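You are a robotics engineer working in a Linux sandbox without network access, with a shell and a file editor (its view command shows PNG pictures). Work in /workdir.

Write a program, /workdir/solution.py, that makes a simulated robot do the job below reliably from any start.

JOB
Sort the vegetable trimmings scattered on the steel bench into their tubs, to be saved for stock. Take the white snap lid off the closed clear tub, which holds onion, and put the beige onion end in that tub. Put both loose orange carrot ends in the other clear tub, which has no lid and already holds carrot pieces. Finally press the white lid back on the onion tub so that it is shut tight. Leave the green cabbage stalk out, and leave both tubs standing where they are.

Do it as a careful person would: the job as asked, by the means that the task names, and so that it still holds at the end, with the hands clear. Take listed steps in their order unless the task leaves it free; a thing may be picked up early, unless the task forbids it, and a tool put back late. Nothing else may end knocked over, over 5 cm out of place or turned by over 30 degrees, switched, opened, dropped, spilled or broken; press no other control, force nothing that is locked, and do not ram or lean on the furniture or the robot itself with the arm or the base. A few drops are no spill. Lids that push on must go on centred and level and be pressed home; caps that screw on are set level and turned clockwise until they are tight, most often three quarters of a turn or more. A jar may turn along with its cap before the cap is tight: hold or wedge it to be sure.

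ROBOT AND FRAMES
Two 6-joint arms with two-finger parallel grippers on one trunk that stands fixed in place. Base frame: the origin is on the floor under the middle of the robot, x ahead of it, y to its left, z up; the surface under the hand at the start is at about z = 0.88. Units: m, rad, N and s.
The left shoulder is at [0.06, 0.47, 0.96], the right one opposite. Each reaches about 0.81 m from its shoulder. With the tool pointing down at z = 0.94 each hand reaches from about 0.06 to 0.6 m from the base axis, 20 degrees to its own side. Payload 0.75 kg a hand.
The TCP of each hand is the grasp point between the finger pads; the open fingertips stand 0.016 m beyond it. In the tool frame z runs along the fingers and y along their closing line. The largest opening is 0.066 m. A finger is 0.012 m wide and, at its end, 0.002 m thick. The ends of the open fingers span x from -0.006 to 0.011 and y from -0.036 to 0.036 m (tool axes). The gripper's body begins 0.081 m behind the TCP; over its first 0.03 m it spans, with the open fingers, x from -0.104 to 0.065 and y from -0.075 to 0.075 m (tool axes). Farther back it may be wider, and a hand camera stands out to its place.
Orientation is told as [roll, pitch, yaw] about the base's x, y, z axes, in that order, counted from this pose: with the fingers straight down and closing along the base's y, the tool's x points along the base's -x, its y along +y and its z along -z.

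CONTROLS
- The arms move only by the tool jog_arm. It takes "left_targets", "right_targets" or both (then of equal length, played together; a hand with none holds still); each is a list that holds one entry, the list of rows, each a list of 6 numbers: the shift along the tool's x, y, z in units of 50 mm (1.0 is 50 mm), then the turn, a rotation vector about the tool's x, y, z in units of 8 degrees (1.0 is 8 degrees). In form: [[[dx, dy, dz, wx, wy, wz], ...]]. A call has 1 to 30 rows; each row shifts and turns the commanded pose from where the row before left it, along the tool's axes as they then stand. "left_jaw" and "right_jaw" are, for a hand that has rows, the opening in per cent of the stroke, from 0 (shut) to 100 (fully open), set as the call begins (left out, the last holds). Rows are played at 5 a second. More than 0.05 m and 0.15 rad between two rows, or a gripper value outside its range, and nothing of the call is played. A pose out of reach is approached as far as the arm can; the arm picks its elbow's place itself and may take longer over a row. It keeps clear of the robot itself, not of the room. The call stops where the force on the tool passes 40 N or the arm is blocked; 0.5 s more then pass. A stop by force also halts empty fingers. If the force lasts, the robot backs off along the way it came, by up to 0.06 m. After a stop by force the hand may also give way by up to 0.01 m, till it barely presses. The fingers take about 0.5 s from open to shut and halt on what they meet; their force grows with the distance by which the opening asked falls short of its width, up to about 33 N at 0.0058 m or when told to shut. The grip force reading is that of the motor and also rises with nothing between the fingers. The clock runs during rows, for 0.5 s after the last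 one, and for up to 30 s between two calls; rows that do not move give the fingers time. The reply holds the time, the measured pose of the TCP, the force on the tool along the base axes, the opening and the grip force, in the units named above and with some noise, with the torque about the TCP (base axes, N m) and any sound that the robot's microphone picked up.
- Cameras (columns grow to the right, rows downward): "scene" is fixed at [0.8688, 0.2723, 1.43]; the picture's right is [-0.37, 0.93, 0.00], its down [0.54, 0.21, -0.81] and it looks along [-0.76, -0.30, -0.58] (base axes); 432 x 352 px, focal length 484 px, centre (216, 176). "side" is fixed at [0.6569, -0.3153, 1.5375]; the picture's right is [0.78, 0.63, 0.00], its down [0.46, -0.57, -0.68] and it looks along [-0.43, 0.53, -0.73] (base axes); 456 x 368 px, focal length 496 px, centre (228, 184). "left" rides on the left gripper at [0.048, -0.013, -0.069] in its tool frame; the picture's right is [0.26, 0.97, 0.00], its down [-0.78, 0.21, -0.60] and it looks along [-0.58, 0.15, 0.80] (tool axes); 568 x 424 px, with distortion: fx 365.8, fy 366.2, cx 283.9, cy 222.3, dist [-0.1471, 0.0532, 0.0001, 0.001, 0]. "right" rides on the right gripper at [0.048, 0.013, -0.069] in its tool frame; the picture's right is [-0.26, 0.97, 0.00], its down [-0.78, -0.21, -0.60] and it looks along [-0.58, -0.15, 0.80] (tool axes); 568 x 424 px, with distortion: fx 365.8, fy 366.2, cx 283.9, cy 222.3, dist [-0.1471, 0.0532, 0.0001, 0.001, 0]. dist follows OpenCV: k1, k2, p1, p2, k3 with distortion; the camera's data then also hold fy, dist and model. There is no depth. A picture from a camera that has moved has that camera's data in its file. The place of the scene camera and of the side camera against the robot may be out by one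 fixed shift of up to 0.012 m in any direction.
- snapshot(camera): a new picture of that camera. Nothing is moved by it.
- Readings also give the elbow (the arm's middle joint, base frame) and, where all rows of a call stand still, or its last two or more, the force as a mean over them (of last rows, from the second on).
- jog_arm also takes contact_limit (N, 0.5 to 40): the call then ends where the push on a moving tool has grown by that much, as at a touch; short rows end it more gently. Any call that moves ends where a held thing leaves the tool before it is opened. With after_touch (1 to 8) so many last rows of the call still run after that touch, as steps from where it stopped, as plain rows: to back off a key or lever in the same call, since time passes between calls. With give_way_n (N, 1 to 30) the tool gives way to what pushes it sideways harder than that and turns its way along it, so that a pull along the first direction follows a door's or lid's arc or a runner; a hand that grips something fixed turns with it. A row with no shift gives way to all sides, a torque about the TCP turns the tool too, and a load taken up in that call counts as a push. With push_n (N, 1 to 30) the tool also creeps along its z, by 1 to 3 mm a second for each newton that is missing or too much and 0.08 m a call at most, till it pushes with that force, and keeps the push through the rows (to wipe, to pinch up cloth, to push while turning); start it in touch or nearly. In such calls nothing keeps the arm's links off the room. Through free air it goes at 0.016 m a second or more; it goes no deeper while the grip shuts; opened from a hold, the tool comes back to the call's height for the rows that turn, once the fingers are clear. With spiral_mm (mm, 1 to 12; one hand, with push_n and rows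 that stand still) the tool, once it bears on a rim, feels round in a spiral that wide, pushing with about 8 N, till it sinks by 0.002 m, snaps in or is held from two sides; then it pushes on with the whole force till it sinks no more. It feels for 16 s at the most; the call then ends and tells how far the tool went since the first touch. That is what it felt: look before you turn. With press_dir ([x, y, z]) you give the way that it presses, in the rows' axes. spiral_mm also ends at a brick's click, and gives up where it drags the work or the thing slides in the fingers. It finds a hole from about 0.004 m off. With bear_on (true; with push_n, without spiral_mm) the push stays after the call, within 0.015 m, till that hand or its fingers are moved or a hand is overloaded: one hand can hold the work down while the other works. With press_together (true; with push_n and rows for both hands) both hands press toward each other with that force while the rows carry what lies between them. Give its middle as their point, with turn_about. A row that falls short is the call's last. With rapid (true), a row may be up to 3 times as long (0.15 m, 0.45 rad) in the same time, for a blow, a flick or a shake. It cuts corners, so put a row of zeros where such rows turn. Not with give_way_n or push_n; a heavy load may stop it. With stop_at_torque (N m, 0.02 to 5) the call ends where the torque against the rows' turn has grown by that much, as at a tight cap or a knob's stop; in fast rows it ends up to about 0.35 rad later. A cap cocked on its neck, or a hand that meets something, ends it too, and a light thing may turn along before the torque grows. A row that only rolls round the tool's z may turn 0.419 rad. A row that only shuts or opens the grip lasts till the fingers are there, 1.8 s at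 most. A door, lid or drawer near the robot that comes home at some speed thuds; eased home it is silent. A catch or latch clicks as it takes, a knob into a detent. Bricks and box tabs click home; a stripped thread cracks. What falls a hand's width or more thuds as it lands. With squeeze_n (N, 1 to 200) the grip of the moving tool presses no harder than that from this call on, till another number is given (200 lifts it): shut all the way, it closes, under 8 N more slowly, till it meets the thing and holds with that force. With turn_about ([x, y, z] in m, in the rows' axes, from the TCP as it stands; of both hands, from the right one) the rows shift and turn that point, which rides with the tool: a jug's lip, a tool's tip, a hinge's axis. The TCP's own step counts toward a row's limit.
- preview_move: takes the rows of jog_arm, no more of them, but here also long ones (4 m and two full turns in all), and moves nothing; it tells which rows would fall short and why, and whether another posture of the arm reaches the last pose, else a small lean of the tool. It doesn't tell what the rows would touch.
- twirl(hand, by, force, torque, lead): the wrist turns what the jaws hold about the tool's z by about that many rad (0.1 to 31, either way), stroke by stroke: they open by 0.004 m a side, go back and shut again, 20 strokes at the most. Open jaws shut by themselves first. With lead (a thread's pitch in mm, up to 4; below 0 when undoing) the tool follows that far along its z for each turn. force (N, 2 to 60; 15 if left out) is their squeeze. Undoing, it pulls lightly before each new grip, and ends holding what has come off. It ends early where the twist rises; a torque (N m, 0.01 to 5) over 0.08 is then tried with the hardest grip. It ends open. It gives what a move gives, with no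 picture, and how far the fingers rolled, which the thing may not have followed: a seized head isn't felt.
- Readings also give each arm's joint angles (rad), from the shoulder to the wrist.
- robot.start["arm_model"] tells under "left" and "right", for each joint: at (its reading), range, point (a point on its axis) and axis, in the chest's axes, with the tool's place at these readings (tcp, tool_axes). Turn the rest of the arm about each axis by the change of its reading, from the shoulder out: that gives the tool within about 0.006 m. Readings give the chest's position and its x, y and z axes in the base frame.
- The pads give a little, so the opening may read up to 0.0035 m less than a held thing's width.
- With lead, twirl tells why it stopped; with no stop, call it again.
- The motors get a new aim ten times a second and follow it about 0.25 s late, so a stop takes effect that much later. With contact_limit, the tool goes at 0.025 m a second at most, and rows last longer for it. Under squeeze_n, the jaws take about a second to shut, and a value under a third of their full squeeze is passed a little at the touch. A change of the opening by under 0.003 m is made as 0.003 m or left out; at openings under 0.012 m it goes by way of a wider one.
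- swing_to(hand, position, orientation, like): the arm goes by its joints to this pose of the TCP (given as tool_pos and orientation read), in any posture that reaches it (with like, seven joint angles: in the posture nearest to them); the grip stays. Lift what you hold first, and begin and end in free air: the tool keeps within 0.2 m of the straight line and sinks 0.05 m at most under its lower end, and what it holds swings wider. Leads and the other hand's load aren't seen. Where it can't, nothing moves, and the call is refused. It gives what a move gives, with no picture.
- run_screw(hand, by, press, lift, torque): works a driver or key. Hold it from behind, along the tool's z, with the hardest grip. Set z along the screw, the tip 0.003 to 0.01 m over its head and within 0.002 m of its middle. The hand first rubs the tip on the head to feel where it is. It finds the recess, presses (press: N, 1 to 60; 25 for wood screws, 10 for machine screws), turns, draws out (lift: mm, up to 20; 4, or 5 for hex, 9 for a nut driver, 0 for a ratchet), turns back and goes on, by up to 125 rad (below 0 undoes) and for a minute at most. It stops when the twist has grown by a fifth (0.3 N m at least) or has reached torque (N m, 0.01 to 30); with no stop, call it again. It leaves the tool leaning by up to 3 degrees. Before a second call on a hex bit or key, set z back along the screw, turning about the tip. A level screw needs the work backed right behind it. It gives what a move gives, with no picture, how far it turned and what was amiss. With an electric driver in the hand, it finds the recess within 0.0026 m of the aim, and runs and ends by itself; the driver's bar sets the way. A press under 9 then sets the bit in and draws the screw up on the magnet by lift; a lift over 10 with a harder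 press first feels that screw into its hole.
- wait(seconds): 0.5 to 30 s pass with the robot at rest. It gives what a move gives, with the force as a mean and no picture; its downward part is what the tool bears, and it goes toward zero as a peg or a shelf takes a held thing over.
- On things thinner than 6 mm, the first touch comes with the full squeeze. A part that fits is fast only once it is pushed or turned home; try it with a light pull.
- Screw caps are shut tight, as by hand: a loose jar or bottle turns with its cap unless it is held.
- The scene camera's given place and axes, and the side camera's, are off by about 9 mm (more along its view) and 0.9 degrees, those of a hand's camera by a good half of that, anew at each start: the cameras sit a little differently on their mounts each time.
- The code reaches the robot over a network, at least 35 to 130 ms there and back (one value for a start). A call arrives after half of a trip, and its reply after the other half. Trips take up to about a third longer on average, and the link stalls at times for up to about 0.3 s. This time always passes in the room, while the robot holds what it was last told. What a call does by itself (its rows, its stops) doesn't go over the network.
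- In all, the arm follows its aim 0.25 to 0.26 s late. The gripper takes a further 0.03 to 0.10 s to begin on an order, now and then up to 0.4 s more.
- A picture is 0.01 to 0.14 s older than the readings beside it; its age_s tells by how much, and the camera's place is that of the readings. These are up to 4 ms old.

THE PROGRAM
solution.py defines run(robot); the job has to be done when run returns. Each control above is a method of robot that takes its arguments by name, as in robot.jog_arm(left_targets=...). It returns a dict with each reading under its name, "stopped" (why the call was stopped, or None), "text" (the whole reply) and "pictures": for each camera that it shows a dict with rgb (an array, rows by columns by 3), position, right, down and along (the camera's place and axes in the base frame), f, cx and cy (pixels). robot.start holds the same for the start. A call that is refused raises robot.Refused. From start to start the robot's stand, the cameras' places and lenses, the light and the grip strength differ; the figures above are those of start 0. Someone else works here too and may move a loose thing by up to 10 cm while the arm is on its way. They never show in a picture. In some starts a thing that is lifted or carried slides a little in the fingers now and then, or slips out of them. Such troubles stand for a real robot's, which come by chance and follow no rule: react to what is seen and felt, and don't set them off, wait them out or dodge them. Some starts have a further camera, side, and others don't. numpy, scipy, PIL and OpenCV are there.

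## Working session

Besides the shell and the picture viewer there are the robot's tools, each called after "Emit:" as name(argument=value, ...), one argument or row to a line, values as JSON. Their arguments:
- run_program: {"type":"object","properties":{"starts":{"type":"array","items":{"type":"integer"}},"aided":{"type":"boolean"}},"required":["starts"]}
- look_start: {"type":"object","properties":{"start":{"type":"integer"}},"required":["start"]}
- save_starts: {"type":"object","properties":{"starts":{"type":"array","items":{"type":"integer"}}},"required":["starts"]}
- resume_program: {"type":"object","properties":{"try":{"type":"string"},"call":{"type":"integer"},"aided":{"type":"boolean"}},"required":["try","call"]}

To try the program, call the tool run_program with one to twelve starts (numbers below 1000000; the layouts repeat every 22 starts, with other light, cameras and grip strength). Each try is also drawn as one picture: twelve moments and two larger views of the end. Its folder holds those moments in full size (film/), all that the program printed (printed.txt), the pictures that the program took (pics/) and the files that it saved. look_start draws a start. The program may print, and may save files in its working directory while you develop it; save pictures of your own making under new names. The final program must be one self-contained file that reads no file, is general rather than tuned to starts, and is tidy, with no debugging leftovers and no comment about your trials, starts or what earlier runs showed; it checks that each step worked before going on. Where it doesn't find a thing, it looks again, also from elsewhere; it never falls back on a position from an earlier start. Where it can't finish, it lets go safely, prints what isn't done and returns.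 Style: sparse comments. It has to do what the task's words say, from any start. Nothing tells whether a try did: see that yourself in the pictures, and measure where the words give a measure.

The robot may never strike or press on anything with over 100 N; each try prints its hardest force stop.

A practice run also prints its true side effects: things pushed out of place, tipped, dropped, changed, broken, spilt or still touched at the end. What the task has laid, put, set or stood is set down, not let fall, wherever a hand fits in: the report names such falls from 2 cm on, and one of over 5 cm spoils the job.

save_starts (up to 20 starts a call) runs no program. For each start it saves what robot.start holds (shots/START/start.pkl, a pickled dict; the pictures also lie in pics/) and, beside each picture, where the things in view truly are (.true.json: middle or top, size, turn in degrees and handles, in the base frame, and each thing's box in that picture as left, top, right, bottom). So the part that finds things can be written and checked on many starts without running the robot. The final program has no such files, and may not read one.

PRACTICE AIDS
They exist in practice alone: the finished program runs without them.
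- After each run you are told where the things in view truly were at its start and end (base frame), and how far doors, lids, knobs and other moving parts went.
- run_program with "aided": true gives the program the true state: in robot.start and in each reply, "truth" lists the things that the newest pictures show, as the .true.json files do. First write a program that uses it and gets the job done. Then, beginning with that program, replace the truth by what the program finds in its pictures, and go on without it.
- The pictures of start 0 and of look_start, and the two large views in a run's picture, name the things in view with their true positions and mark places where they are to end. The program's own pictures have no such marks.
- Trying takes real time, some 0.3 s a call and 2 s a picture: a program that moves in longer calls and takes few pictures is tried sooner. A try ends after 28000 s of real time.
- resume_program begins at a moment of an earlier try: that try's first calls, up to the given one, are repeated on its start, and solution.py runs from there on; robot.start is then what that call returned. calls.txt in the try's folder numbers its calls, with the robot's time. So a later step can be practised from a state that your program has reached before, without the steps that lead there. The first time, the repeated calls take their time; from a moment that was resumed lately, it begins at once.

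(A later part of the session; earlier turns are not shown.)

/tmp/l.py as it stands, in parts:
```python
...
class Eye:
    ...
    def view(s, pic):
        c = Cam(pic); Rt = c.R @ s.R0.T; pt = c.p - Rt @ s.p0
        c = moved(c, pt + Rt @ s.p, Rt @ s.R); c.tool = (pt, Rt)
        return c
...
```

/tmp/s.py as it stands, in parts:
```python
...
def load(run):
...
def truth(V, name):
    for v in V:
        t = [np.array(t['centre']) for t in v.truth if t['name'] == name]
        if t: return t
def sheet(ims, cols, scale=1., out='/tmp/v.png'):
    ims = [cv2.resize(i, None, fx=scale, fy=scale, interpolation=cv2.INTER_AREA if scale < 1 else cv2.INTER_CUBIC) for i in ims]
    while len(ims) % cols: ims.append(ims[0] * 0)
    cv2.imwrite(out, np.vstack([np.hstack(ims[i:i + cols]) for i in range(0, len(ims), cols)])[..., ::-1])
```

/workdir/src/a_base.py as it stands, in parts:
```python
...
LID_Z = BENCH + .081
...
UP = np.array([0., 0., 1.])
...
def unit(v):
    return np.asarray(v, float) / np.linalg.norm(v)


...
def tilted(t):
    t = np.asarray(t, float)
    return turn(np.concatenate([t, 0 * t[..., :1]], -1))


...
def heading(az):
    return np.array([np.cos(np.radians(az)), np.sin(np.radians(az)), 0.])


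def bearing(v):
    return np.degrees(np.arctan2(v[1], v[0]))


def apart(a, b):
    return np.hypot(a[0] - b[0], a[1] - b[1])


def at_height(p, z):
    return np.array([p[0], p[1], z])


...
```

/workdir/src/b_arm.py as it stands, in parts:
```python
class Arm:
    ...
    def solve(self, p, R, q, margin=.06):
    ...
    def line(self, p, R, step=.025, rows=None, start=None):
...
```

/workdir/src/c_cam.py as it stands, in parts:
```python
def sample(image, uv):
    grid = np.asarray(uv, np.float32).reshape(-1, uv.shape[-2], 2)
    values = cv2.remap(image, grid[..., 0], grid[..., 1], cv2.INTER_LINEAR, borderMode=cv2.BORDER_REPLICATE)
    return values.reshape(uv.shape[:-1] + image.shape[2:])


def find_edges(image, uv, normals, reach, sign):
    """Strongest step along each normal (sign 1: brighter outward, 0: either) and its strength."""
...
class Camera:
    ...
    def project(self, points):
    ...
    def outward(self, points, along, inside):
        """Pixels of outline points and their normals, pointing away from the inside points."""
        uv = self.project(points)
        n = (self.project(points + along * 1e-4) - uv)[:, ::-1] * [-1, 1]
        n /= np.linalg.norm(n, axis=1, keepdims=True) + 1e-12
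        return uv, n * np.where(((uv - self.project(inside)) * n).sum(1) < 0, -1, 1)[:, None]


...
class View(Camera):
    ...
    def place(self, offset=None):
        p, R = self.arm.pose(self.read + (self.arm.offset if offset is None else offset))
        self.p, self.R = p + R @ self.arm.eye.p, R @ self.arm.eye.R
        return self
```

View /tmp/v.png

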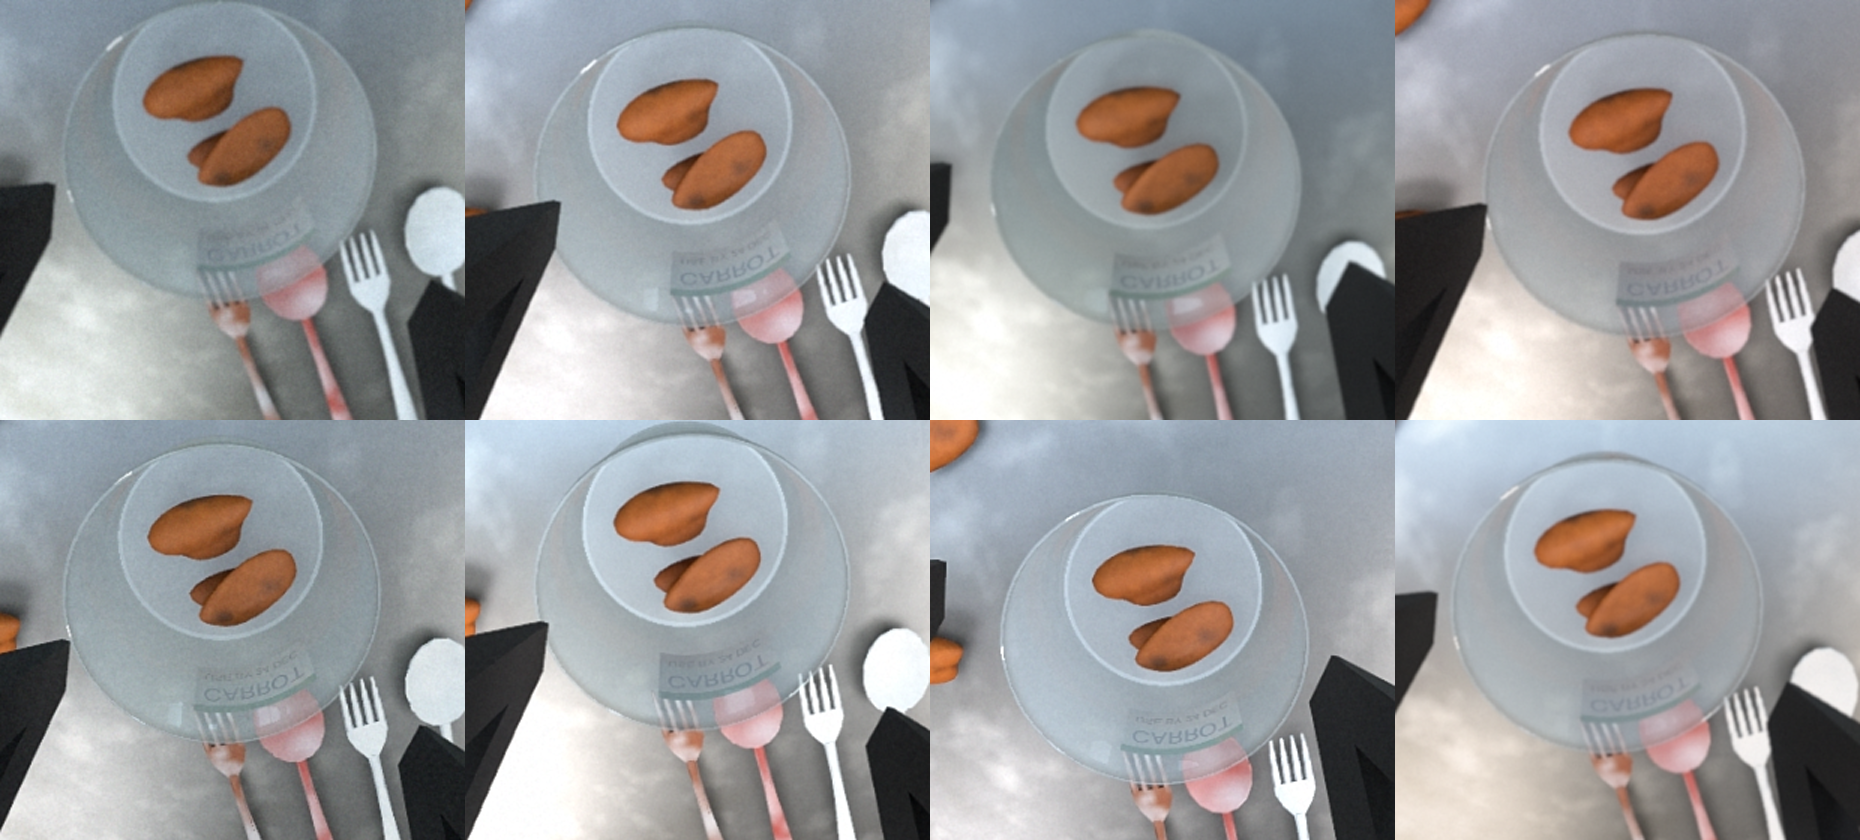

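```bash
cd /workdir/src && cat > d_round.py <<'EOF'
# Round shapes about the middle of a seated lid. A ring is: radius, height, the side of it that shows,
# contrast (-1: darker outward, 0: either), weight in the search, weight in the last fit.
LID = dict(rings=[(.0595, .005, 'far', -1, 1, 1), (.0597, -.0037, 'near', -1, 1, 1), (.0595, .0045, 'near', -1, .6, 0)],
           wall=None, probes=[(.0595, .005, -1)])
SHUT_TUB = dict(LID, rings=LID['rings'] + [(.0497, -.0784, 'near', 0, .5, .5)], wall=(.0495, -.0784, .0557, -.005))
OPEN_TUB = dict(rings=[(.0565, .001, 'both', 0, 1, 1), (.0497, -.0784, 'far', -1, 1, 1), (.0497, -.0784, 'near', 0, 1, 1)],
                wall=SHUT_TUB['wall'], probes=[(.0565, .001, 0), (.0497, -.0784, -1)])
CIRCLE = np.array([heading(a) for a in range(0, 360, 5)])


def outline(view, shape, centre, tilt):
    """Points on the shape's outline (own axes), their normals in the picture, and contrast and weights."""
    axes = tilted(tilt)
    eye, parts = (view.p - centre) @ axes, []
    for r, h, side, *weights in shape['rings']:
        facing = (CIRCLE @ eye - r) / np.linalg.norm(eye)
        shown = {'near': facing > .03, 'far': (facing < -.03) & (eye[2] > h + .002), 'both': np.abs(facing) > .03}[side]
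        for e in CIRCLE[shown]:
            inside = e * r if side == 'near' and h < 0 else UP * (h + {'near': .004, 'far': -.004, 'both': 0}[side])
            parts.append([e * r + UP * h, np.cross(UP, e), inside, weights])
    if shape['wall']:
        r0, h0, r1, h1 = shape['wall']
        cosine = (r0 + (r1 - r0) * (eye[2] - h0) / (h1 - h0)) / max(np.hypot(*eye[:2]), 1e-6)
        for s in (-1, 1) if abs(cosine) < .95 else ():
            e = heading(bearing(eye) + s * np.degrees(np.arccos(cosine)))
            low, span = e * r0 + UP * h0, e * (r1 - r0) + UP * (h1 - h0)
            parts += [[low + span * t, unit(span), UP * (low + span * t)[2], (0, .5, .5)] for t in np.linspace(.08, .8, 9)]
    points, along, inside, weights = np.array(parts).transpose(1, 0, 2)
    return points, view.outward(centre + points @ axes.T, along @ axes.T, centre + inside @ axes.T)[1], weights


def contrast(step, sign):
    return np.where(sign == 0, np.tanh(np.abs(step) / .047), np.maximum(np.tanh(sign * step / .07), .5 * np.tanh(np.abs(step) / .07)))


class Fit:
    """The pose of a round shape that best matches a view, near a guess with the given spreads."""

    def __init__(self, view, shape, centre, spread, tilt_spread, tilt=(0, 0), tries=20):
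        self.view, self.shape = view, shape
        self.guess, self.spread = np.r_[centre, tilt], np.r_[np.ones(3) * spread, tilt_spread, tilt_spread]
        self.sharp = cv2.GaussianBlur(view.light, (0, 0), .8)
        poses = self.guess + np.random.default_rng(0).standard_normal((3000, 5)) * self.spread
        scores = self.score(poses, outline(view, shape, centre, tilt), cv2.GaussianBlur(view.light, (0, 0), 3), 5)
        poses = [self.settle(x, (12, 8, 5, 3, 3), 1) for x in [self.guess, *poses[np.argsort(-scores)[:tries]]]]
        best = max(poses, key=lambda x: self.score(x[None], outline(view, shape, x[:3], x[3:]), self.sharp, 1.2)[0])
        x = self.settle(best, (3, 2, 2), 2)
        self.centre, self.tilt = x[:3], x[3:]
        self.good = self.share > .6 and len(self.points) >= 24

    def pixels(self, poses, points):
        return self.view.project(poses[:, None, :3] + np.einsum('nij,pj->npi', tilted(poses[:, 3:]), points))

    def score(self, poses, shape, image, gap):
        points, normals, weights = shape
        uv = self.pixels(poses, points)
        value = contrast(sample(image, uv + gap * normals) - sample(image, uv - gap * normals), weights[:, 0])
        seen = sample(self.view.free, uv)
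        return (value * seen + .45 * (1 - seen)) @ weights[:, 1] - .5 * (((poses - self.guess) / self.spread) ** 2).sum(1)

    def settle(self, x, reaches, column):
        points, normals, weights = outline(self.view, self.shape, x[:3], x[3:])
        for reach in reaches:
            uv = self.pixels(x + np.r_[np.zeros((1, 5)), np.diag(self.spread) * .01], points)
            J = ((uv[1:] - uv[0]) * normals).sum(2).T * 100
            edges, strength = find_edges(self.sharp, uv[0], normals, reach, weights[:, :1] * (reach > 2.5))
            miss, step = ((edges - uv[0]) * normals).sum(1), np.zeros(5)
            seen = (sample(self.view.free, uv[0]) > .99) & (weights[:, column] > 0)
            for scale in (reach, reach / 2, reach / 4):
                w = seen * weights[:, column] * np.clip(strength / .05, 0, 1) / max(.6, reach / 4) ** 2
                w = w / (1 + ((miss - J @ step) / scale) ** 2)
                step = np.linalg.solve(J.T @ (J * w[:, None]) + np.eye(5), J.T @ (w * miss) + (self.guess - x) / self.spread)
            x = x + step * self.spread
        kept = seen & (np.abs(miss - J @ step) < .9) & (strength > .015)
        self.share = kept.sum() / max(seen.sum(), 1)
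        self.points, self.normals, self.edges = points[kept], normals[kept], edges[kept]
        return x


def search(view, shape, z=LID_Z, count=4):
    """The best few fits of an upright shape anywhere within reach on the bench."""
    xs, ys = np.arange(.18, .66, .005), np.arange(-.5, .6, .005)
    centres = np.stack(np.meshgrid(xs, ys, [z], indexing='ij'), -1).reshape(-1, 1, 3)
    image, total = cv2.GaussianBlur(view.light, (0, 0), 1.5), 0
    for r, h, sign in shape['probes']:
        inner, outer = (view.project(centres + CIRCLE[::2] * (r + d) + UP * h) for d in (-.0035, .0035))
        seen = sample(view.free, inner) * sample(view.free, outer)
        step = sample(image, outer) - sample(image, inner)
        total += ((np.tanh(sign * step / .1) if sign else np.tanh(np.abs(step) / .1) - .4) * seen).mean(1)
    if shape['probes'] == LID['probes']:
        face = view.project(centres + np.r_[CIRCLE[::6] * .045, CIRCLE[::12] * .02] + UP * .005)
        seen, light = sample(view.free, face) + 1e-6, sample(image, face)
        mean = np.average(light, 1, seen)
        total -= 5 * np.sqrt(np.average((light - mean[:, None]) ** 2, 1, seen))
    total = total.reshape(len(xs), len(ys)).astype(np.float32)
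    peaks = np.flatnonzero(total == cv2.dilate(total, np.ones((9, 9))))
    peaks = [i for i in peaks[np.argsort(-total.flat[peaks])][:count] if total.flat[i] > .1]
    fits = [Fit(view, shape, centres[i, 0], .008, .04, tries=8) for i in peaks]
    return sorted((f for f in fits if f.good), key=lambda f: -f.share * len(f.points))


def calibrate(arms, groups):
    """Finds the joint offsets at which all fits of a group show one upright thing; returns the things' centres."""
    spread = np.radians([1., .7, .8, 2.5, 2., 2.5])
    first = np.array([at_height(group[-1].centre, LID_Z) for group in groups])

    def unpack(x):
        return {arm: x[6 * i:6 * i + 6] * spread for i, arm in enumerate(arms)}, first + x[12:].reshape(-1, 3) * [.05, .05, .001]

    def misses(x):
        offsets, centres = unpack(x)
        pixels = [((f.view.place(offsets[f.view.arm]).project(centre + f.points) - f.edges) * f.normals).sum(1)
                  for group, centre in zip(groups, centres) for f in group]
        pixels = np.concatenate(pixels) / 1.5
        return np.r_[.6 * pixels / (1 + pixels ** 2) ** .25, x]

    x = least_squares(misses, np.r_[np.concatenate([arm.offset / spread for arm in arms]), np.zeros(first.size)]).x
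    misses(x)
    offsets, centres = unpack(x)
    for arm in arms:
        arm.offset = offsets[arm]
    return centres


EOF
cat >> /tmp/s.py <<'EOF'
def draw(f, im=None, col=(255, 0, 0)):
    im = f.view.rgb.copy() if im is None else im
    P = outline(f.view, f.shape, f.centre, f.tilt)[0]
    for u in f.pixels(np.r_[f.centre, f.tilt][None], P)[0]: cv2.circle(im, tuple(np.round(u).astype(int)), 1, col, -1)
    for u in f.edges: cv2.circle(im, tuple(np.round(u).astype(int)), 1, (0, 255, 0), -1)
    return im
EOF
cat > /tmp/u1.py <<'EOF'
exec(open('/tmp/s.py').read())
from multiprocessing import Pool
import time
def work(s):
    arms,V=load(f'022_start{s}'); c=truth(V,'food tub lid')[0]; out=f'start {s}\n'
    fm=lambda fs,c:' '.join(f'[{apart(f.centre,c)*1000:.0f} {f.share:.2f} {len(f.points)}]' for f in fs)
    t=time.time()
    for i in (0,1,2,3,4,12,13): out+=f'  v{i} '+fm(search(V[i],SHUT_TUB),c)
    out+=f' {time.time()-t:.1f}s\n'
    F=[Fit(V[i],SHUT_TUB,c,.015,.06) for i in (5,6,7,14,15,16)]
    out+='  '+fm(F,c)+'\n'
    cc=calibrate(list(arms.values()),[[f for f in F if f.good]])[0]
    out+=f"  {((cc-c)*1000).round(1)} {np.degrees(arms['left'].offset).round(1)} {np.degrees(arms['right'].offset).round(1)}\n"
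    for v in V: v.place()
    c2=c+[0,.26,0]
    for i in (0,2,3,4): out+=f'  v{i} '+fm(search(V[i],OPEN_TUB),c2)
    for i in (8,9):
        f=Fit(V[i],OPEN_TUB,c2,[.008,.008,.003],.01); out+=f' | {((f.centre-c2)*1000).round(1)} {f.share:.2f} {len(f.points)}'
    return out,{n:a.offset for n,a in arms.items()}
if __name__=='__main__':
    R=Pool(2).map(work,range(8))
    for o,_ in R: print(o)
    pickle.dump([o for _,o in R],open('/tmp/off022.pkl','wb'))
EOF
time python3 /tmp/u1.py
```

```text
start 0
  v0   v1 [10 0.90 55]  v2   v3 [10 0.72 44]  v4 [8 0.61 73]  v12   v13 [9 0.93 111] [413 0.62 37] 5.0s
  [7 0.83 82] [4 0.75 77] [4 0.79 91] [6 0.86 91] [6 0.94 103] [5 0.86 90]
  [-0.9 -7.5  0.5] [ 2.1  0.7 -0.4 -4.  -1.7 -2.7] [-0.1 -0.3  0.1 -1.6  1.7  0.4]
  v0 [8 0.76 120]  v2   v3 [7 0.69 107]  v4  | [ 5.9 -4.8 -1.8] 0.77 110 | [ 5.4 -5.5  0.2] 0.71 111
start 1
  v0 [7 0.90 43]  v1 [327 0.73 24]  v2   v3   v4 [5 0.75 77]  v12   v13 [11 0.85 73] 4.2s
  [4 0.81 74] [4 0.86 90] [0 0.78 86] [6 0.86 82] [6 0.95 95] [5 0.86 94]
  [-0.1 -0.8 -0.5] [ 1.1  0.2  0.1 -2.6 -0.7  0.7] [ 0.9  0.1  0.2 -2.7 -0.7  1.2]
  v0 [3 0.69 95]  v2   v3   v4  | [ 2.8  1.2 -1.2] 0.77 112 | [ 2.9  1.1 -0.1] 0.71 109
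start 2
  v0 [445 0.65 34]  v1   v2   v3 [15 0.71 44]  v4 [13 0.70 82]  v12   v13 [9 0.95 61] 4.3s
  [9 0.62 64] [9 0.76 87] [8 0.80 81] [3 0.90 85] [3 0.95 97] [3 0.85 94]
  [ 2.1 -7.7  0.4] [-0.4  0.3  0.6 -0.2 -1.4  1.3] [-0.3 -0.5  0.6 -1.   0.5  2.4]
  v0 [11 0.79 124]  v2 [11 0.87 125]  v3 [11 0.75 114]  v4  | [ 5.2 -5.9 -3.1] 0.72 110 | [ 3.  -6.3 -1.9] 0.72 112
start 3
  v0   v1 [8 0.75 53]  v2   v3 [13 0.73 37]  v4 [10 0.70 83]  v12   v13 [4 0.92 110] 4.3s
  [3 0.65 60] [3 0.75 76] [3 0.72 82] [3 0.92 89] [3 0.93 84] [3 0.74 77]
  [ 9.2 -9.   1.3] [ 0.2  0.3  0.5 -0.4 -3.1 -1.5] [-1.1 -0.2  0.   0.4 -0.4  2.3]
  v0 [13 0.77 121]  v2   v3 [14 0.66 99]  v4  | [12.6 -3.6 -4.2] 0.76 113 | [11.8 -3.9  1.4] 0.62 95
start 4
  v0 [22 0.85 52] [461 0.63 29] [257 0.71 25]  v1 [6 0.85 67]  v2   v3   v4 [11 0.73 81]  v12   v13 [8 0.77 75] 4.3s
  [6 0.90 89] [6 0.75 76] [3 0.83 94] [2 0.83 93] [4 0.86 91] [4 0.85 93]
  [-3.7  0.8 -0.5] [ 1.3  0.   0.3 -2.6 -0.5  3.7] [-0.3 -0.3  0.3  2.1  0.1  3.3]
  v0 [2 0.78 119]  v2   v3 [3 0.85 132]  v4 [691 0.64 101] | [-1.6  0.7 -1.3] 0.70 105 | [-0.6  1.2 -1.5] 0.65 102
start 5
  v0 [259 0.66 27]  v1   v2   v3 [247 0.64 78]  v4 [12 0.78 90]  v12   v13 [26 0.65 40] 4.1s
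  [9 0.77 69] [9 0.75 72] [8 0.85 92] [6 0.78 78] [4 0.78 78] [3 0.75 84]
  [ 0.4  0.3 -0.4] [ 2.3  0.4 -0.1 -4.5 -1.4  0.2] [ 0.5  0.4  0.  -1.5 -0.8  4.1]
  v0 [5 0.82 120]  v2 [7 0.78 106]  v3 [6 0.72 88]  v4  | [ 5.4  0.8 -3.4] 0.77 113 | [ 4.9  1.3 -2.4] 0.77 121
start 6
  v0   v1 [3 0.98 62]  v2   v3 [12 0.94 102]  v4 [17 0.87 103]  v12   v13  4.6s
  [13 0.93 108] [15 0.91 99] [11 0.88 95] [3 0.84 83] [3 0.88 89] [2 0.88 100]
  [-7.4  3.8  0.3] [-2.1 -0.3  0.1  4.4  3.5  1.7] [ 1.2 -0.3  0.3 -0.5 -0.4  1.5]
  v0 [13 0.79 124]  v2   v3   v4  | [-11.    1.4   2.5] 0.64 96 | [-12.    2.1   2.3] 0.74 114
start 7
  v0   v1 [3 0.67 65]  v2   v3   v4   v12   v13 [10 0.86 85] 4.7s
  [8 0.84 92] [8 0.73 82] [6 0.83 88] [6 0.88 86] [7 0.97 92] [4 0.80 90]
  [-3.2  2.9 -0.4] [ 0.7  0.4 -0.  -2.5  1.2  2. ] [ 1.1 -0.3  0.5 -1.3 -1.6  1.5]
  v0   v2   v3   v4  | [-2.3  3.9 -1.6] 0.70 108 | [-3.1  3.8 -1. ] 0.65 101
real	0m43.290s
user	1m22.944s
sys	0m2.321s
```

```bash
cd /workdir && cat > /tmp/u2.py <<'EOF'
exec(open('/tmp/s.py').read())
OFF=pickle.load(open('/tmp/off022.pkl','rb'))
ims=[]
for s,i,shape,d in ((7,4,SHUT_TUB,0),(7,5,SHUT_TUB,0),(2,5,SHUT_TUB,0),(6,13,SHUT_TUB,0),(5,13,SHUT_TUB,0),(7,3,OPEN_TUB,.26),(7,9,OPEN_TUB,.26),(3,9,OPEN_TUB,.26),(1,3,OPEN_TUB,.26)):
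    arms,V=load(f'022_start{s}'); c=truth(V,'food tub lid')[0]
    for n in arms: arms[n].offset=OFF[s][n]
    f=Fit(V[i].place(),shape,c+[0,d,0],.012,.03); print(s,i,f.share,len(f.points),(f.centre-c-[0,d,0])*1000,np.degrees(f.tilt))
    u=V[i].project(f.centre-UP*.02).astype(int); im=cv2.copyMakeBorder(draw(f),150,150,150,150,cv2.BORDER_CONSTANT)
    ims.append(im[u[1]+20:u[1]+280,u[0]:u[0]+300])
sheet(ims,3,2)
EOF
python3 /tmp/u2.py
```

```text
7 4 0.6050420168067226 72 [ 0.0053  1.2103 -0.4585] [2.6975 1.3366]
7 5 0.8545454545454545 94 [-3.6568  3.1857 -0.111 ] [0.0247 0.0883]
2 5 0.7254901960784313 74 [ 1.0039 -6.0464 -0.3272] [-1.9406 -0.4824]
6 13 0.6166666666666667 74 [  3.4293   4.9756 -11.0013] [-2.3052 -2.2156]
5 13 0.7014925373134329 47 [  3.0126  11.5763 -14.3575] [-1.4069 -1.2928]
7 3 0.821656050955414 129 [-3.0014  4.9286 -0.2751] [-0.3783  0.5285]
7 9 0.6346153846153846 99 [-3.0434  3.8405 -0.8055] [-0.2544  0.3027]
3 9 0.631578947368421 96 [11.7959 -3.853   1.213 ] [-1.2071 -1.3223]
1 3 0.7741935483870968 120 [2.5759 2.0331 0.3909] [-0.0753 -0.0302]
```

View /tmp/v.png

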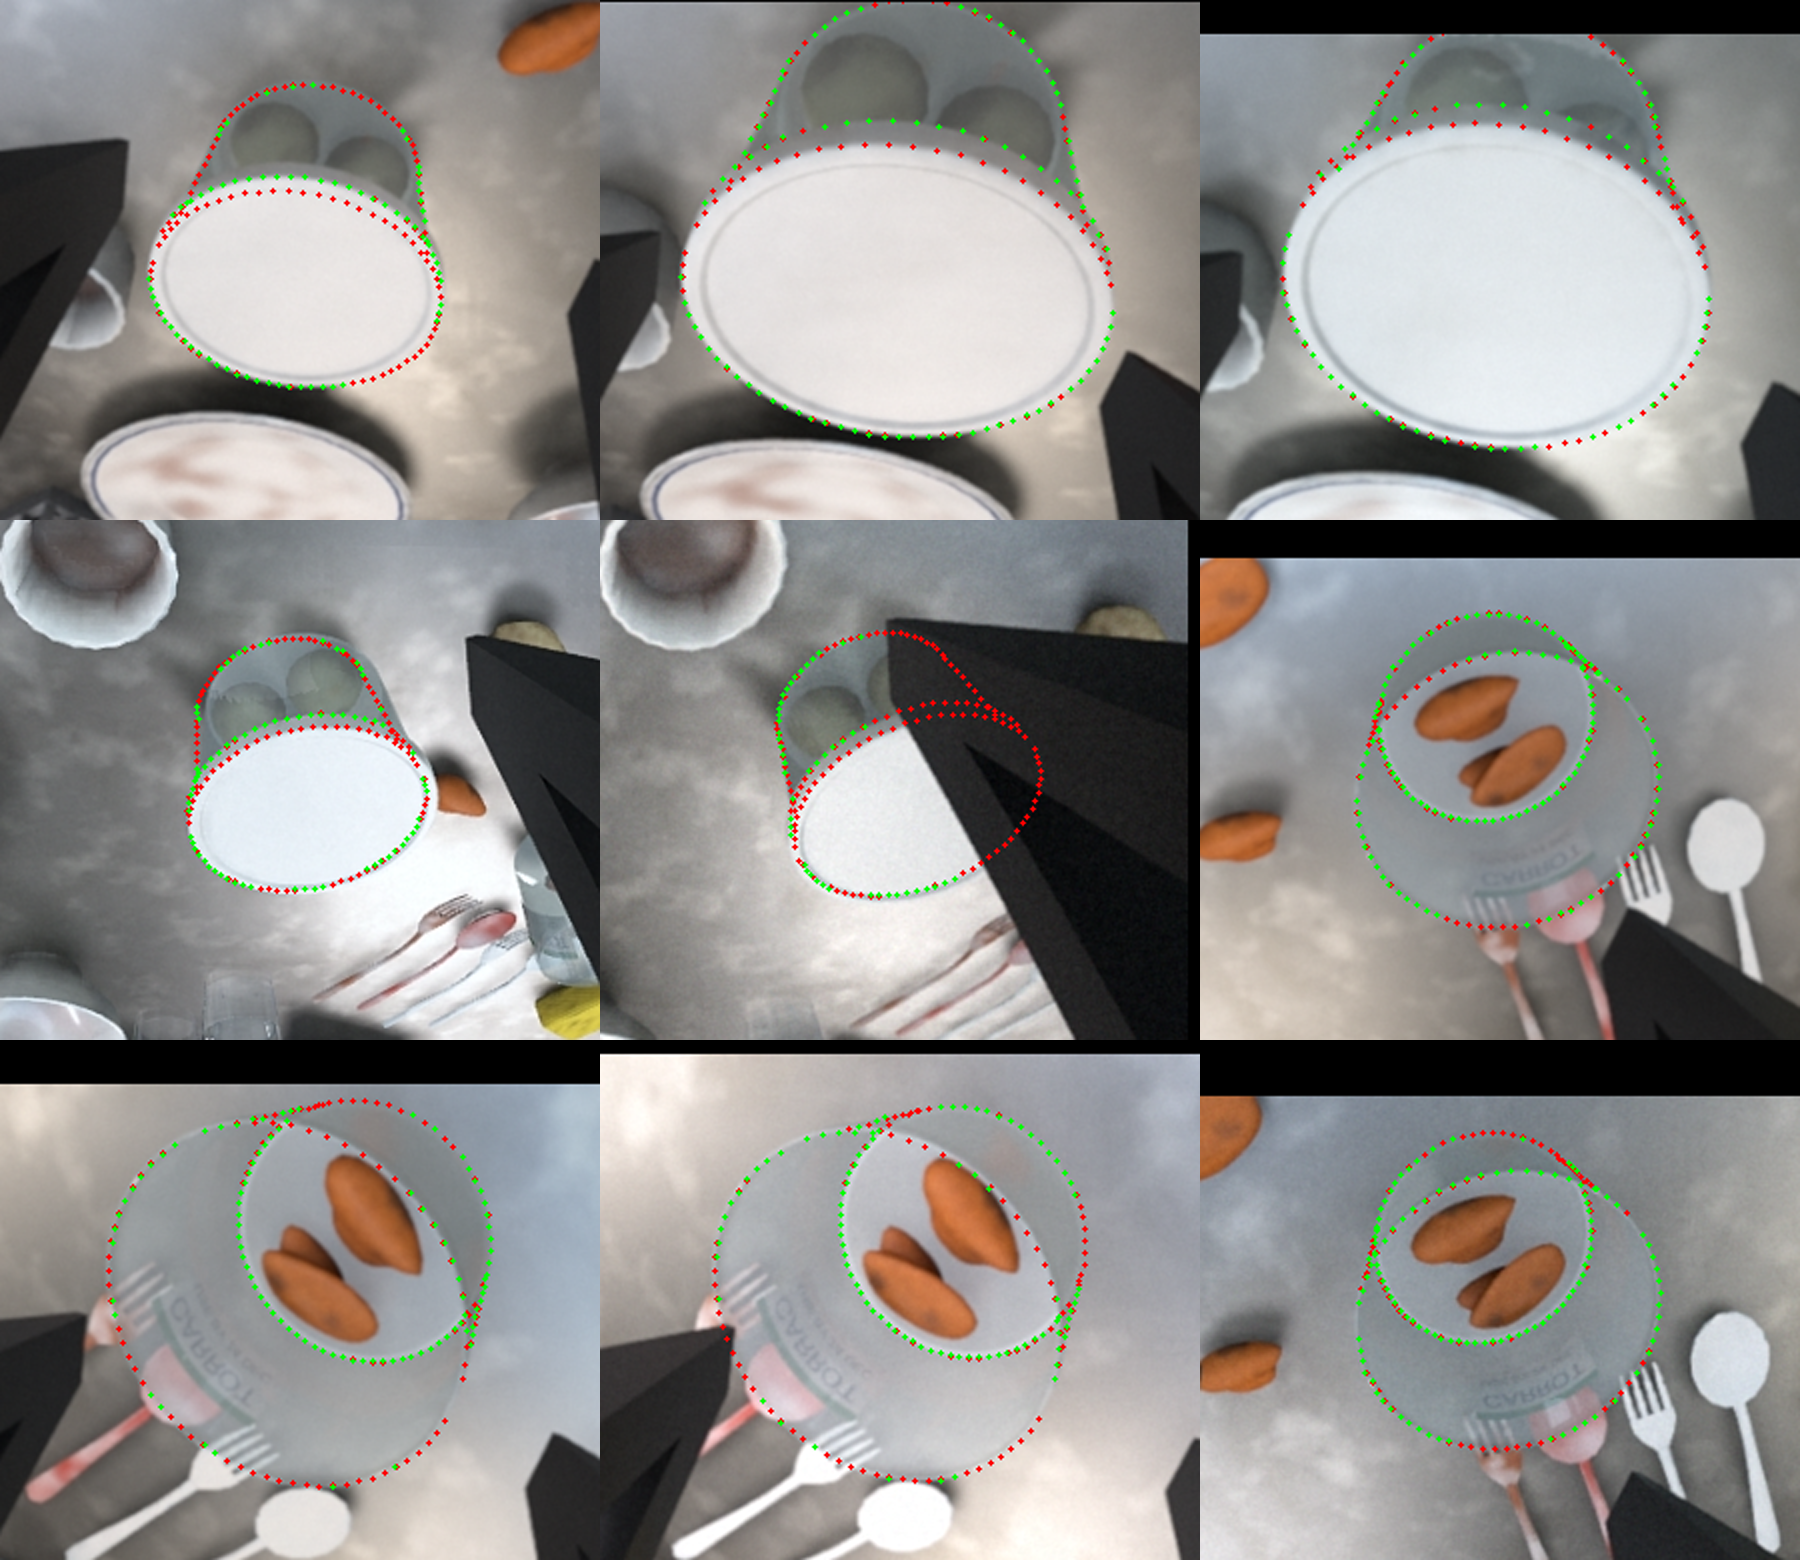

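```bash
cd /workdir && cat > /tmp/u3.py <<'EOF'
exec(open('/tmp/s.py').read())
OFF=pickle.load(open('/tmp/off022.pkl','rb'))
rows=[]
def polar(f,h,r0,r1):
    v=f.view; az=bearing(v.p-f.centre); rr=np.linspace(r0,r1,80)
    P=np.array([[heading(az+a)*r+UP*h for a in range(0,360,2)] for r in rr])
    uv=v.project(f.centre+P@tilted(f.tilt).T); im=sample(v.light,uv); im=im-im[:10].mean(0); return im,sample(v.free,uv)
acc={}
for s in range(8):
    arms,V=load(f'022_start{s}'); c=truth(V,'food tub lid')[0]
    for n in arms: arms[n].offset=OFF[s][n]
    for i in (5,6,7,14,15,16):
        f=Fit(V[i].place(),SHUT_TUB,c,.01,.01); im,w=polar(f,.005,.046,.066); a=acc.setdefault(('lid',i),[0,0]); a[0]+=im*w; a[1]+=w
    for i in (3,8,9):
        f=Fit(V[i].place(),OPEN_TUB,c+[0,.26,0],.01,.01)
        for k,h,r0 in (('rim',.001,.046),('floor',-.0784,.040)):
            im,w=polar(f,h,r0,r0+.02); a=acc.setdefault((k,i),[0,0]); a[0]+=im*w; a[1]+=w
ims=[]
for k,(a,w) in acc.items():
    im=np.clip(128+a/(w+1e-3)*600,0,255).astype(np.uint8); im=cv2.resize(np.dstack([im]*3),(360,240)); cv2.putText(im,str(k),(3,14),0,.5,(255,0,0),1)
    for j in range(0,20,2): cv2.line(im,(0,int(j*12)),(8 if j%10 else 25,int(j*12)),(255,255,0))
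    ims.append(im)
sheet(ims,3,1.3)
EOF
python3 /tmp/u3.py
```

```text
(no output)
```

View /tmp/v.png

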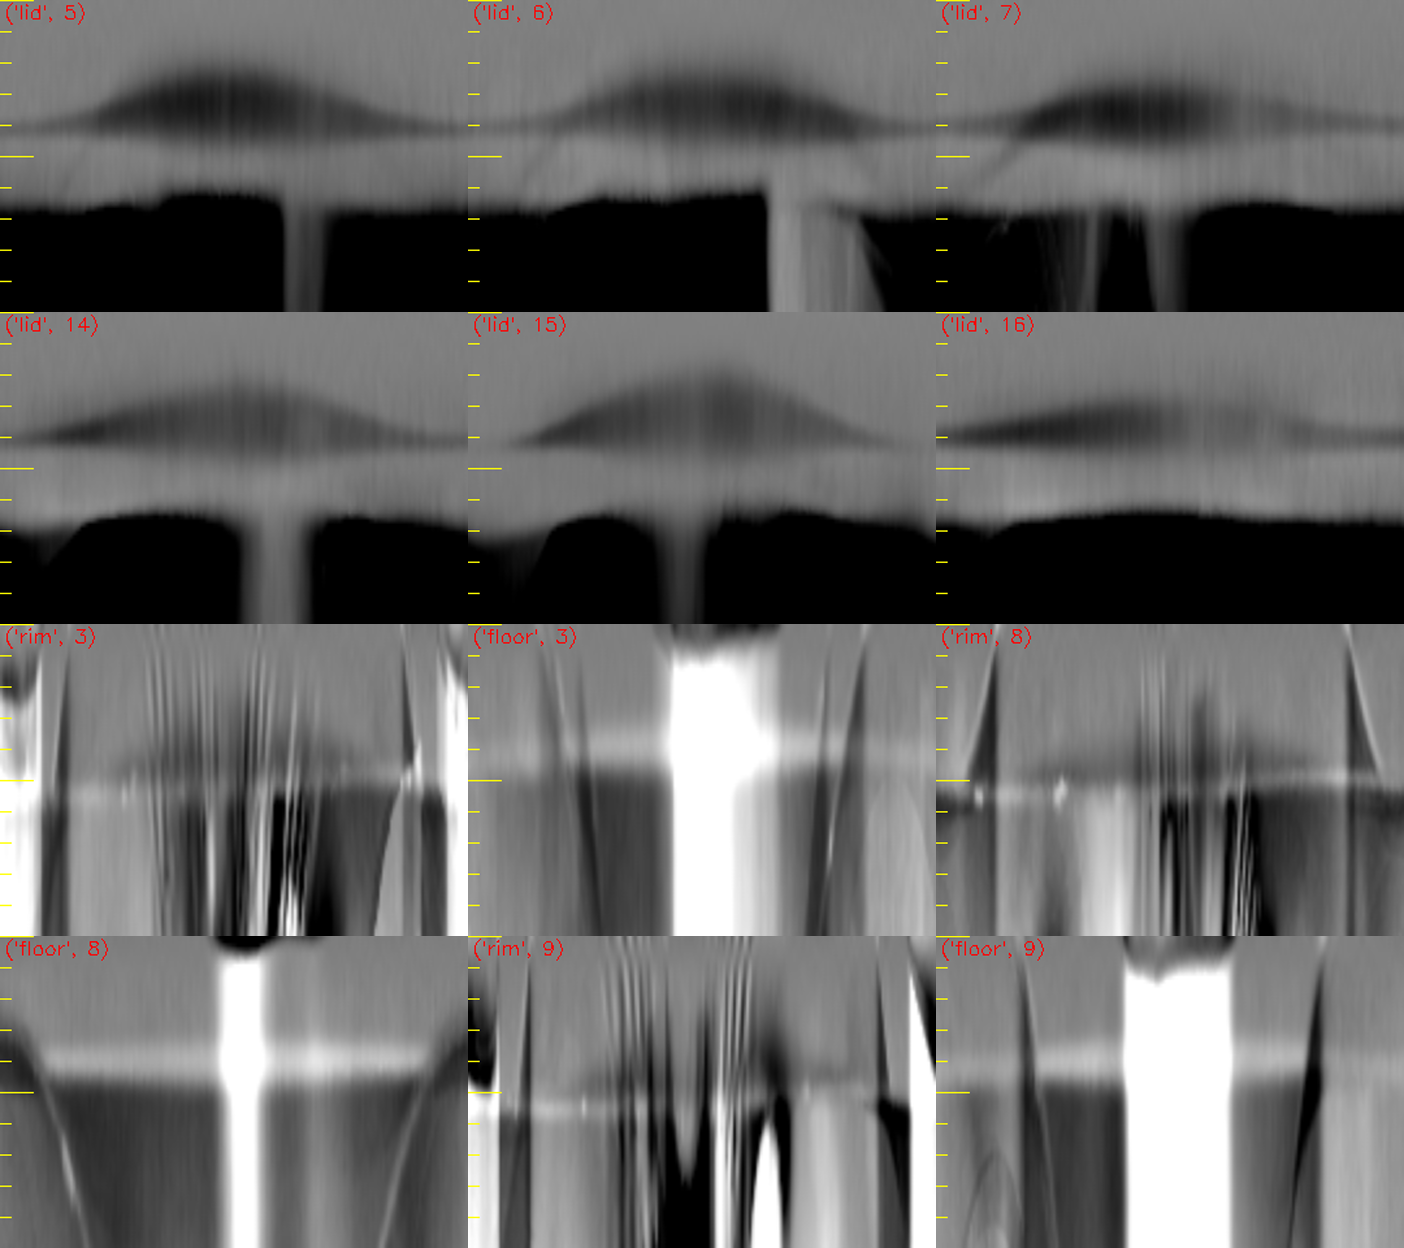

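```bash
cd /workdir/src && python3 - <<'EOF'
s=open('d_round.py').read()
a=s.index('LID = dict'); b=s.index('CIRCLE =')
s=s[:a]+'''LID = dict(rings=[(.0597, .005, 'far', -1, 1, 1), (.0597, -.0037, 'near', -1, 1, 1), (.0597, .0048, 'near', -1, .6, 0),
                  (.0548, .005, 'far', 1, .6, 0)], wall=None, probes=[(.0597, .005)], white=True)
SHUT_TUB = dict(LID, rings=LID['rings'] + [(.0497, -.0784, 'near', 0, .5, .5)], wall=(.0495, -.0784, .0557, -.005))
OPEN_TUB = dict(rings=[(.0565, .001, 'both', 0, 1, 1), (.0494, -.0784, 'far', -1, 1, 1), (.0497, -.0784, 'near', 0, 1, 1)],
                wall=SHUT_TUB['wall'], probes=[(.0565, .001), (.0494, -.0784)], white=False)
'''+s[b:]
a=s.index('class Fit:'); b=s.index('    def pixels(')
s=s[:a]+'''def whiteness(view, centres, tilt=(0, 0)):
    """Mean and unevenness of the brightness over lids at these centres."""
    uv = view.project(centres + (np.r_[CIRCLE[::4] * .044, CIRCLE[::9] * .024] + UP * .003) @ tilted(tilt).T)
    seen, light = sample(view.free, uv) + 1e-6, sample(cv2.GaussianBlur(view.light, (0, 0), 1.5), uv)
    mean = np.average(light, 1, seen)
    return mean, np.sqrt(np.average((light - mean[:, None]) ** 2, 1, seen))


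class Fit:
    """The pose of a round shape that best matches a view, near a guess with the given spreads."""

    def __init__(self, view, shape, centre, spread, tilt_spread, tilt=(0, 0), tries=14):
        self.view, self.shape = view, shape
        self.guess, self.spread = np.r_[centre, tilt], np.r_[np.ones(3) * spread, tilt_spread, tilt_spread]
        self.sharp = cv2.GaussianBlur(view.light, (0, 0), .8)
        noise, best, scatter = np.random.default_rng(0).standard_normal((2000, 5)), self.guess, np.eye(5)
        for blur, reaches, count in ((3, (12, 8, 5, 3), tries), (1.5, (4, 3), 6), (1.2, (3, 3), 4)):
            poses = best + noise @ scatter.T * self.spread
            scores = self.score(poses, outline(view, shape, best[:3], best[3:]), cv2.GaussianBlur(view.light, (0, 0), blur), 1.6 * blur)
            poses = [self.settle(x, reaches, 1) for x in [best, *poses[np.argsort(-scores)[:count]]]]
            best = max(poses, key=lambda x: self.score(x[None], outline(view, shape, x[:3], x[3:]), self.sharp, 1.2)[0])
            scatter = np.linalg.cholesky(np.linalg.inv(self.sensitivity / blur ** 2 + np.eye(5)))
        x = self.settle(best, (3, 2, 2), 2)
        self.centre, self.tilt = x[:3], x[3:]
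        self.good = self.share > .58 and len(self.points) >= 24
        if shape['white']:
            mean, uneven = whiteness(view, self.centre[None, None], self.tilt)
            self.white = mean[0] - np.median(view.light[view.free > 0]), uneven[0]

'''+s[b:]
s=s.replace("        kept = seen & (np.abs(miss - J @ step) < .9) & (strength > .015)\n","""        self.sensitivity = J.T @ J / len(J)
        kept = seen & (np.abs(miss - J @ step) < max(.9, .25 / np.linalg.norm(x[:3] - self.view.p))) & (strength > .012)
""")
a=s.index('def search('); b=s.index('def calibrate(')
s=s[:a]+'''def search(view, shape, z=LID_Z, count=3):
    """The best few fits of an upright shape anywhere within reach on the bench."""
    grid = np.stack(np.meshgrid(np.arange(.18, .66, .003), np.arange(-.5, .6, .003), [z], indexing='ij'), -1)[:, :, 0]
    shown = sample(view.free, view.project(grid)) > 0
    if not shown.any():
        return []
    centres, votes = grid[shown][:, None], 0
    image = cv2.GaussianBlur(view.light, (0, 0), 2)
    slope = np.dstack(np.gradient(image)[::-1])
    for r, h in shape['probes']:
        uv = view.project(centres + CIRCLE[::2] * r + UP * h)
        along = np.roll(uv, 1, 1) - np.roll(uv, -1, 1)
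        along /= np.linalg.norm(along, axis=2, keepdims=True) + 1e-9
        g = sample(slope, uv)
        power = (g ** 2).sum(2)
        votes += ((power - 2 * (g * along).sum(2) ** 2) / (power + .005 ** 2) * sample(view.free, uv)).mean(1)
    if shape['white']:
        votes -= 4 * whiteness(view, centres)[1]
    total = np.zeros(shown.shape, np.float32)
    total[shown] = votes
    peaks = (total == cv2.dilate(total, np.ones((13, 13)))) & (total > .15)
    fits = [Fit(view, shape, c, .008, .04, tries=6) for c in grid[peaks][np.argsort(-total[peaks])[:count]]]
    return sorted((f for f in fits if f.good), key=lambda f: -f.share * len(f.points))


'''+s[b:]
open('d_round.py','w').write(s)
s=open('c_cam.py').read()
s=s.replace('''    grid = np.asarray(uv, np.float32).reshape(-1, uv.shape[-2], 2)
    values = cv2.remap(image, grid[..., 0], grid[..., 1], cv2.INTER_LINEAR, borderMode=cv2.BORDER_REPLICATE)
    return values.reshape(uv.shape[:-1] + image.shape[2:])''','''    grid = np.asarray(uv, np.float32).reshape(-1, uv.shape[-2], 2)
    values = [cv2.remap(image, grid[i:i + 30000], None, cv2.INTER_LINEAR, borderMode=cv2.BORDER_REPLICATE)
              for i in range(0, len(grid), 30000)]
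    return np.concatenate(values).reshape(uv.shape[:-1] + image.shape[2:])''')
open('c_cam.py','w').write(s)
EOF
sed -i "s/{len(f.points)}\]' for f in fs/{len(f.points)}'+(f' w{f.white[0]:.2f}\/{f.white[1]:.3f}]' if f.shape['white'] else ']') for f in fs/" /tmp/u1.py; time python3 /tmp/u1.py
```

```text
start 0
  v0   v1 [10 0.89 54 w0.45/0.006]  v2   v3 [9 0.72 44 w0.41/0.002]  v4 [10 0.61 73 w0.52/0.003]  v12   v13 [9 0.92 110 w0.52/0.007] 5.5s
  [7 0.87 86 w0.47/0.008] [4 0.80 82 w0.36/0.038] [6 0.84 97 w0.61/0.018] [6 0.89 94 w0.60/0.014] [6 0.98 107 w0.56/0.015] [5 0.90 94 w0.38/0.036]
  [-3.1 -5.4 -0.1] [ 1.9  0.5 -0.4 -3.5 -1.2 -2.9] [ 0.1 -0.3  0.2 -1.6  1.6  0.4]
  v0 [7 0.77 122]  v2 [7 0.63 59]  v3 [4 0.71 110]  v4 [258 0.61 96] | [ 2.3 -4.5 -0.9] 0.93 133 | [ 2.  -4.5  0.2] 0.78 122
start 1
  v0   v1   v2   v3   v4 [7 0.74 77 w0.38/0.001]  v12   v13 [11 0.85 73 w0.54/0.009] 3.5s
  [4 0.87 79 w0.46/0.010] [4 0.90 94 w0.36/0.023] [3 0.88 94 w0.54/0.023] [5 0.89 85 w0.56/0.019] [5 0.98 98 w0.55/0.017] [5 0.88 96 w0.39/0.035]
  [-1.  -0.2 -0.7] [ 0.9  0.2 -0.  -2.1 -0.4  0.5] [ 1.   0.   0.3 -2.6 -0.7  1.1]
  v0 [1 0.75 104]  v2   v3 [1 0.81 126]  v4  | [ 1.4  0.7 -0.6] 0.90 132 | [ 0.9 -0.1  0.2] 0.78 120
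start 2
  v0   v1   v2   v3 [15 0.71 44 w0.45/0.002]  v4 [13 0.71 83 w0.52/0.007]  v12   v13 [9 0.95 61 w0.58/0.011] 5.0s
  [9 0.73 75 w0.47/0.017] [9 0.84 97 w0.31/0.017] [8 0.86 88 w0.59/0.018] [3 0.93 87 w0.65/0.019] [3 0.98 100 w0.59/0.027] [3 0.89 99 w0.46/0.049]
  [ 1.4 -7.1  0.4] [-0.4  0.2  0.6 -0.2 -1.2  1.3] [-0.2 -0.6  0.6 -1.   0.4  2.4]
  v0 [10 0.79 123]  v2 [10 0.88 126]  v3 [10 0.76 117]  v4  | [ 4.3 -5.4 -2.6] 0.81 123 | [ 2.  -5.9 -1.6] 0.81 127
start 3
  v0   v1 [8 0.78 56 w0.43/0.004]  v2   v3   v4 [10 0.77 92 w0.47/0.001]  v12   v13 [4 0.92 110 w0.54/0.005] 4.3s
  [3 0.75 70 w0.47/0.024] [3 0.81 83 w0.35/0.037] [3 0.82 93 w0.55/0.023] [3 0.94 91 w0.60/0.015] [3 0.93 84 w0.63/0.010] [4 0.84 87 w0.34/0.023]
  [ 7.7 -8.   1.3] [ 0.2  0.2  0.3 -0.3 -2.6 -1.6] [-0.9 -0.3  0.1  0.4 -0.4  2.2]
  v0 [11 0.77 122]  v2   v3 [11 0.66 98]  v4 [258 0.63 100] | [10.5 -3.1 -2.8] 0.90 134 | [ 9.8 -3.2  2.2] 0.75 114
start 4
  v0 [23 0.69 41 w0.46/0.002]  v1 [6 0.86 68 w0.45/0.008]  v2   v3 [235 0.59 72 w0.32/0.068]  v4 [12 0.81 89 w0.51/0.005]  v12   v13 [2 0.74 70 w0.51/0.008] 4.6s
  [6 0.91 90 w0.49/0.011] [6 0.84 86 w0.36/0.020] [3 0.92 104 w0.52/0.030] [2 0.86 96 w0.52/0.014] [4 0.89 94 w0.51/0.009] [4 0.89 98 w0.38/0.022]
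  [-3.8  0.7 -0.4] [ 1.4  0.   0.3 -2.6 -0.4  3.7] [-0.3 -0.4  0.4  2.1  0.1  3.2]
  v0 [2 0.80 121]  v2 [3 0.80 97]  v3 [3 0.86 135] [326 0.62 98]  v4 [258 0.62 95] | [-1.8  0.7 -0.9] 0.87 130 | [-1.4  0.2  0.2] 0.90 141
start 5
  v0   v1   v2   v3 [248 0.64 79 w0.27/0.070]  v4 [12 0.79 92 w0.54/0.009]  v12   v13 [23 0.74 48 w0.46/0.012] 4.5s
  [8 0.83 75 w0.54/0.026] [9 0.79 76 w0.42/0.018] [6 0.84 94 w0.46/0.033] [6 0.81 82 w0.60/0.018] [4 0.80 80 w0.57/0.001] [2 0.79 90 w0.37/0.016]
  [-0.5  0.3  0.1] [ 2.5  0.2 -0.  -4.8 -1.3  0.2] [ 0.6  0.2  0.1 -1.6 -0.7  4.1]
  v0 [4 0.84 123]  v2 [6 0.81 110]  v3 [6 0.74 91]  v4  | [ 4.4  1.1 -2.4] 0.84 122 | [ 4.   1.5 -1.6] 0.85 132
start 6
  v0   v1 [2 0.97 61 w0.48/0.004]  v2   v3 [12 0.94 102 w0.43/0.010]  v4 [17 0.87 103 w0.57/0.006]  v12   v13 [4 0.79 94 w0.52/0.011] 4.9s
  [13 0.94 109 w0.53/0.016] [15 0.95 104 w0.43/0.013] [11 0.91 98 w0.50/0.018] [3 0.84 83 w0.55/0.022] [3 0.91 92 w0.53/0.013] [2 0.89 102 w0.41/0.018]
  [-7.3  3.7  0.4] [-2.2 -0.3  0.   4.4  3.6  1.6] [ 1.2 -0.3  0.3 -0.5 -0.3  1.4]
  v0 [13 0.82 128]  v2 [12 0.81 124]  v3 [247 0.65 95]  v4 [250 0.58 93] | [-11.    1.4   3.3] 0.90 136 | [-12.    2.1   2.7] 0.92 143
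start 7
  v0   v1 [5 0.71 70 w0.41/0.019]  v2   v3   v4 [14 0.61 71 w0.53/0.009]  v12   v13 [9 0.86 85 w0.48/0.013] 4.8s
  [8 0.93 101 w0.52/0.015] [8 0.80 90 w0.31/0.010] [6 0.86 92 w0.46/0.036] [6 0.90 88 w0.57/0.022] [7 0.98 93 w0.56/0.016] [4 0.85 96 w0.32/0.018]
  [-3.2  2.7 -0.5] [ 0.7  0.3  0.  -2.5  1.2  2. ] [ 1.1 -0.4  0.6 -1.3 -1.6  1.5]
  v0 [3 0.76 95]  v2   v3 [6 0.84 131]  v4  | [-2.4  3.9 -1.1] 0.86 131 | [-3.8  2.7  1. ] 0.82 127
real	0m45.516s
user	1m27.319s
sys	0m2.065s
```

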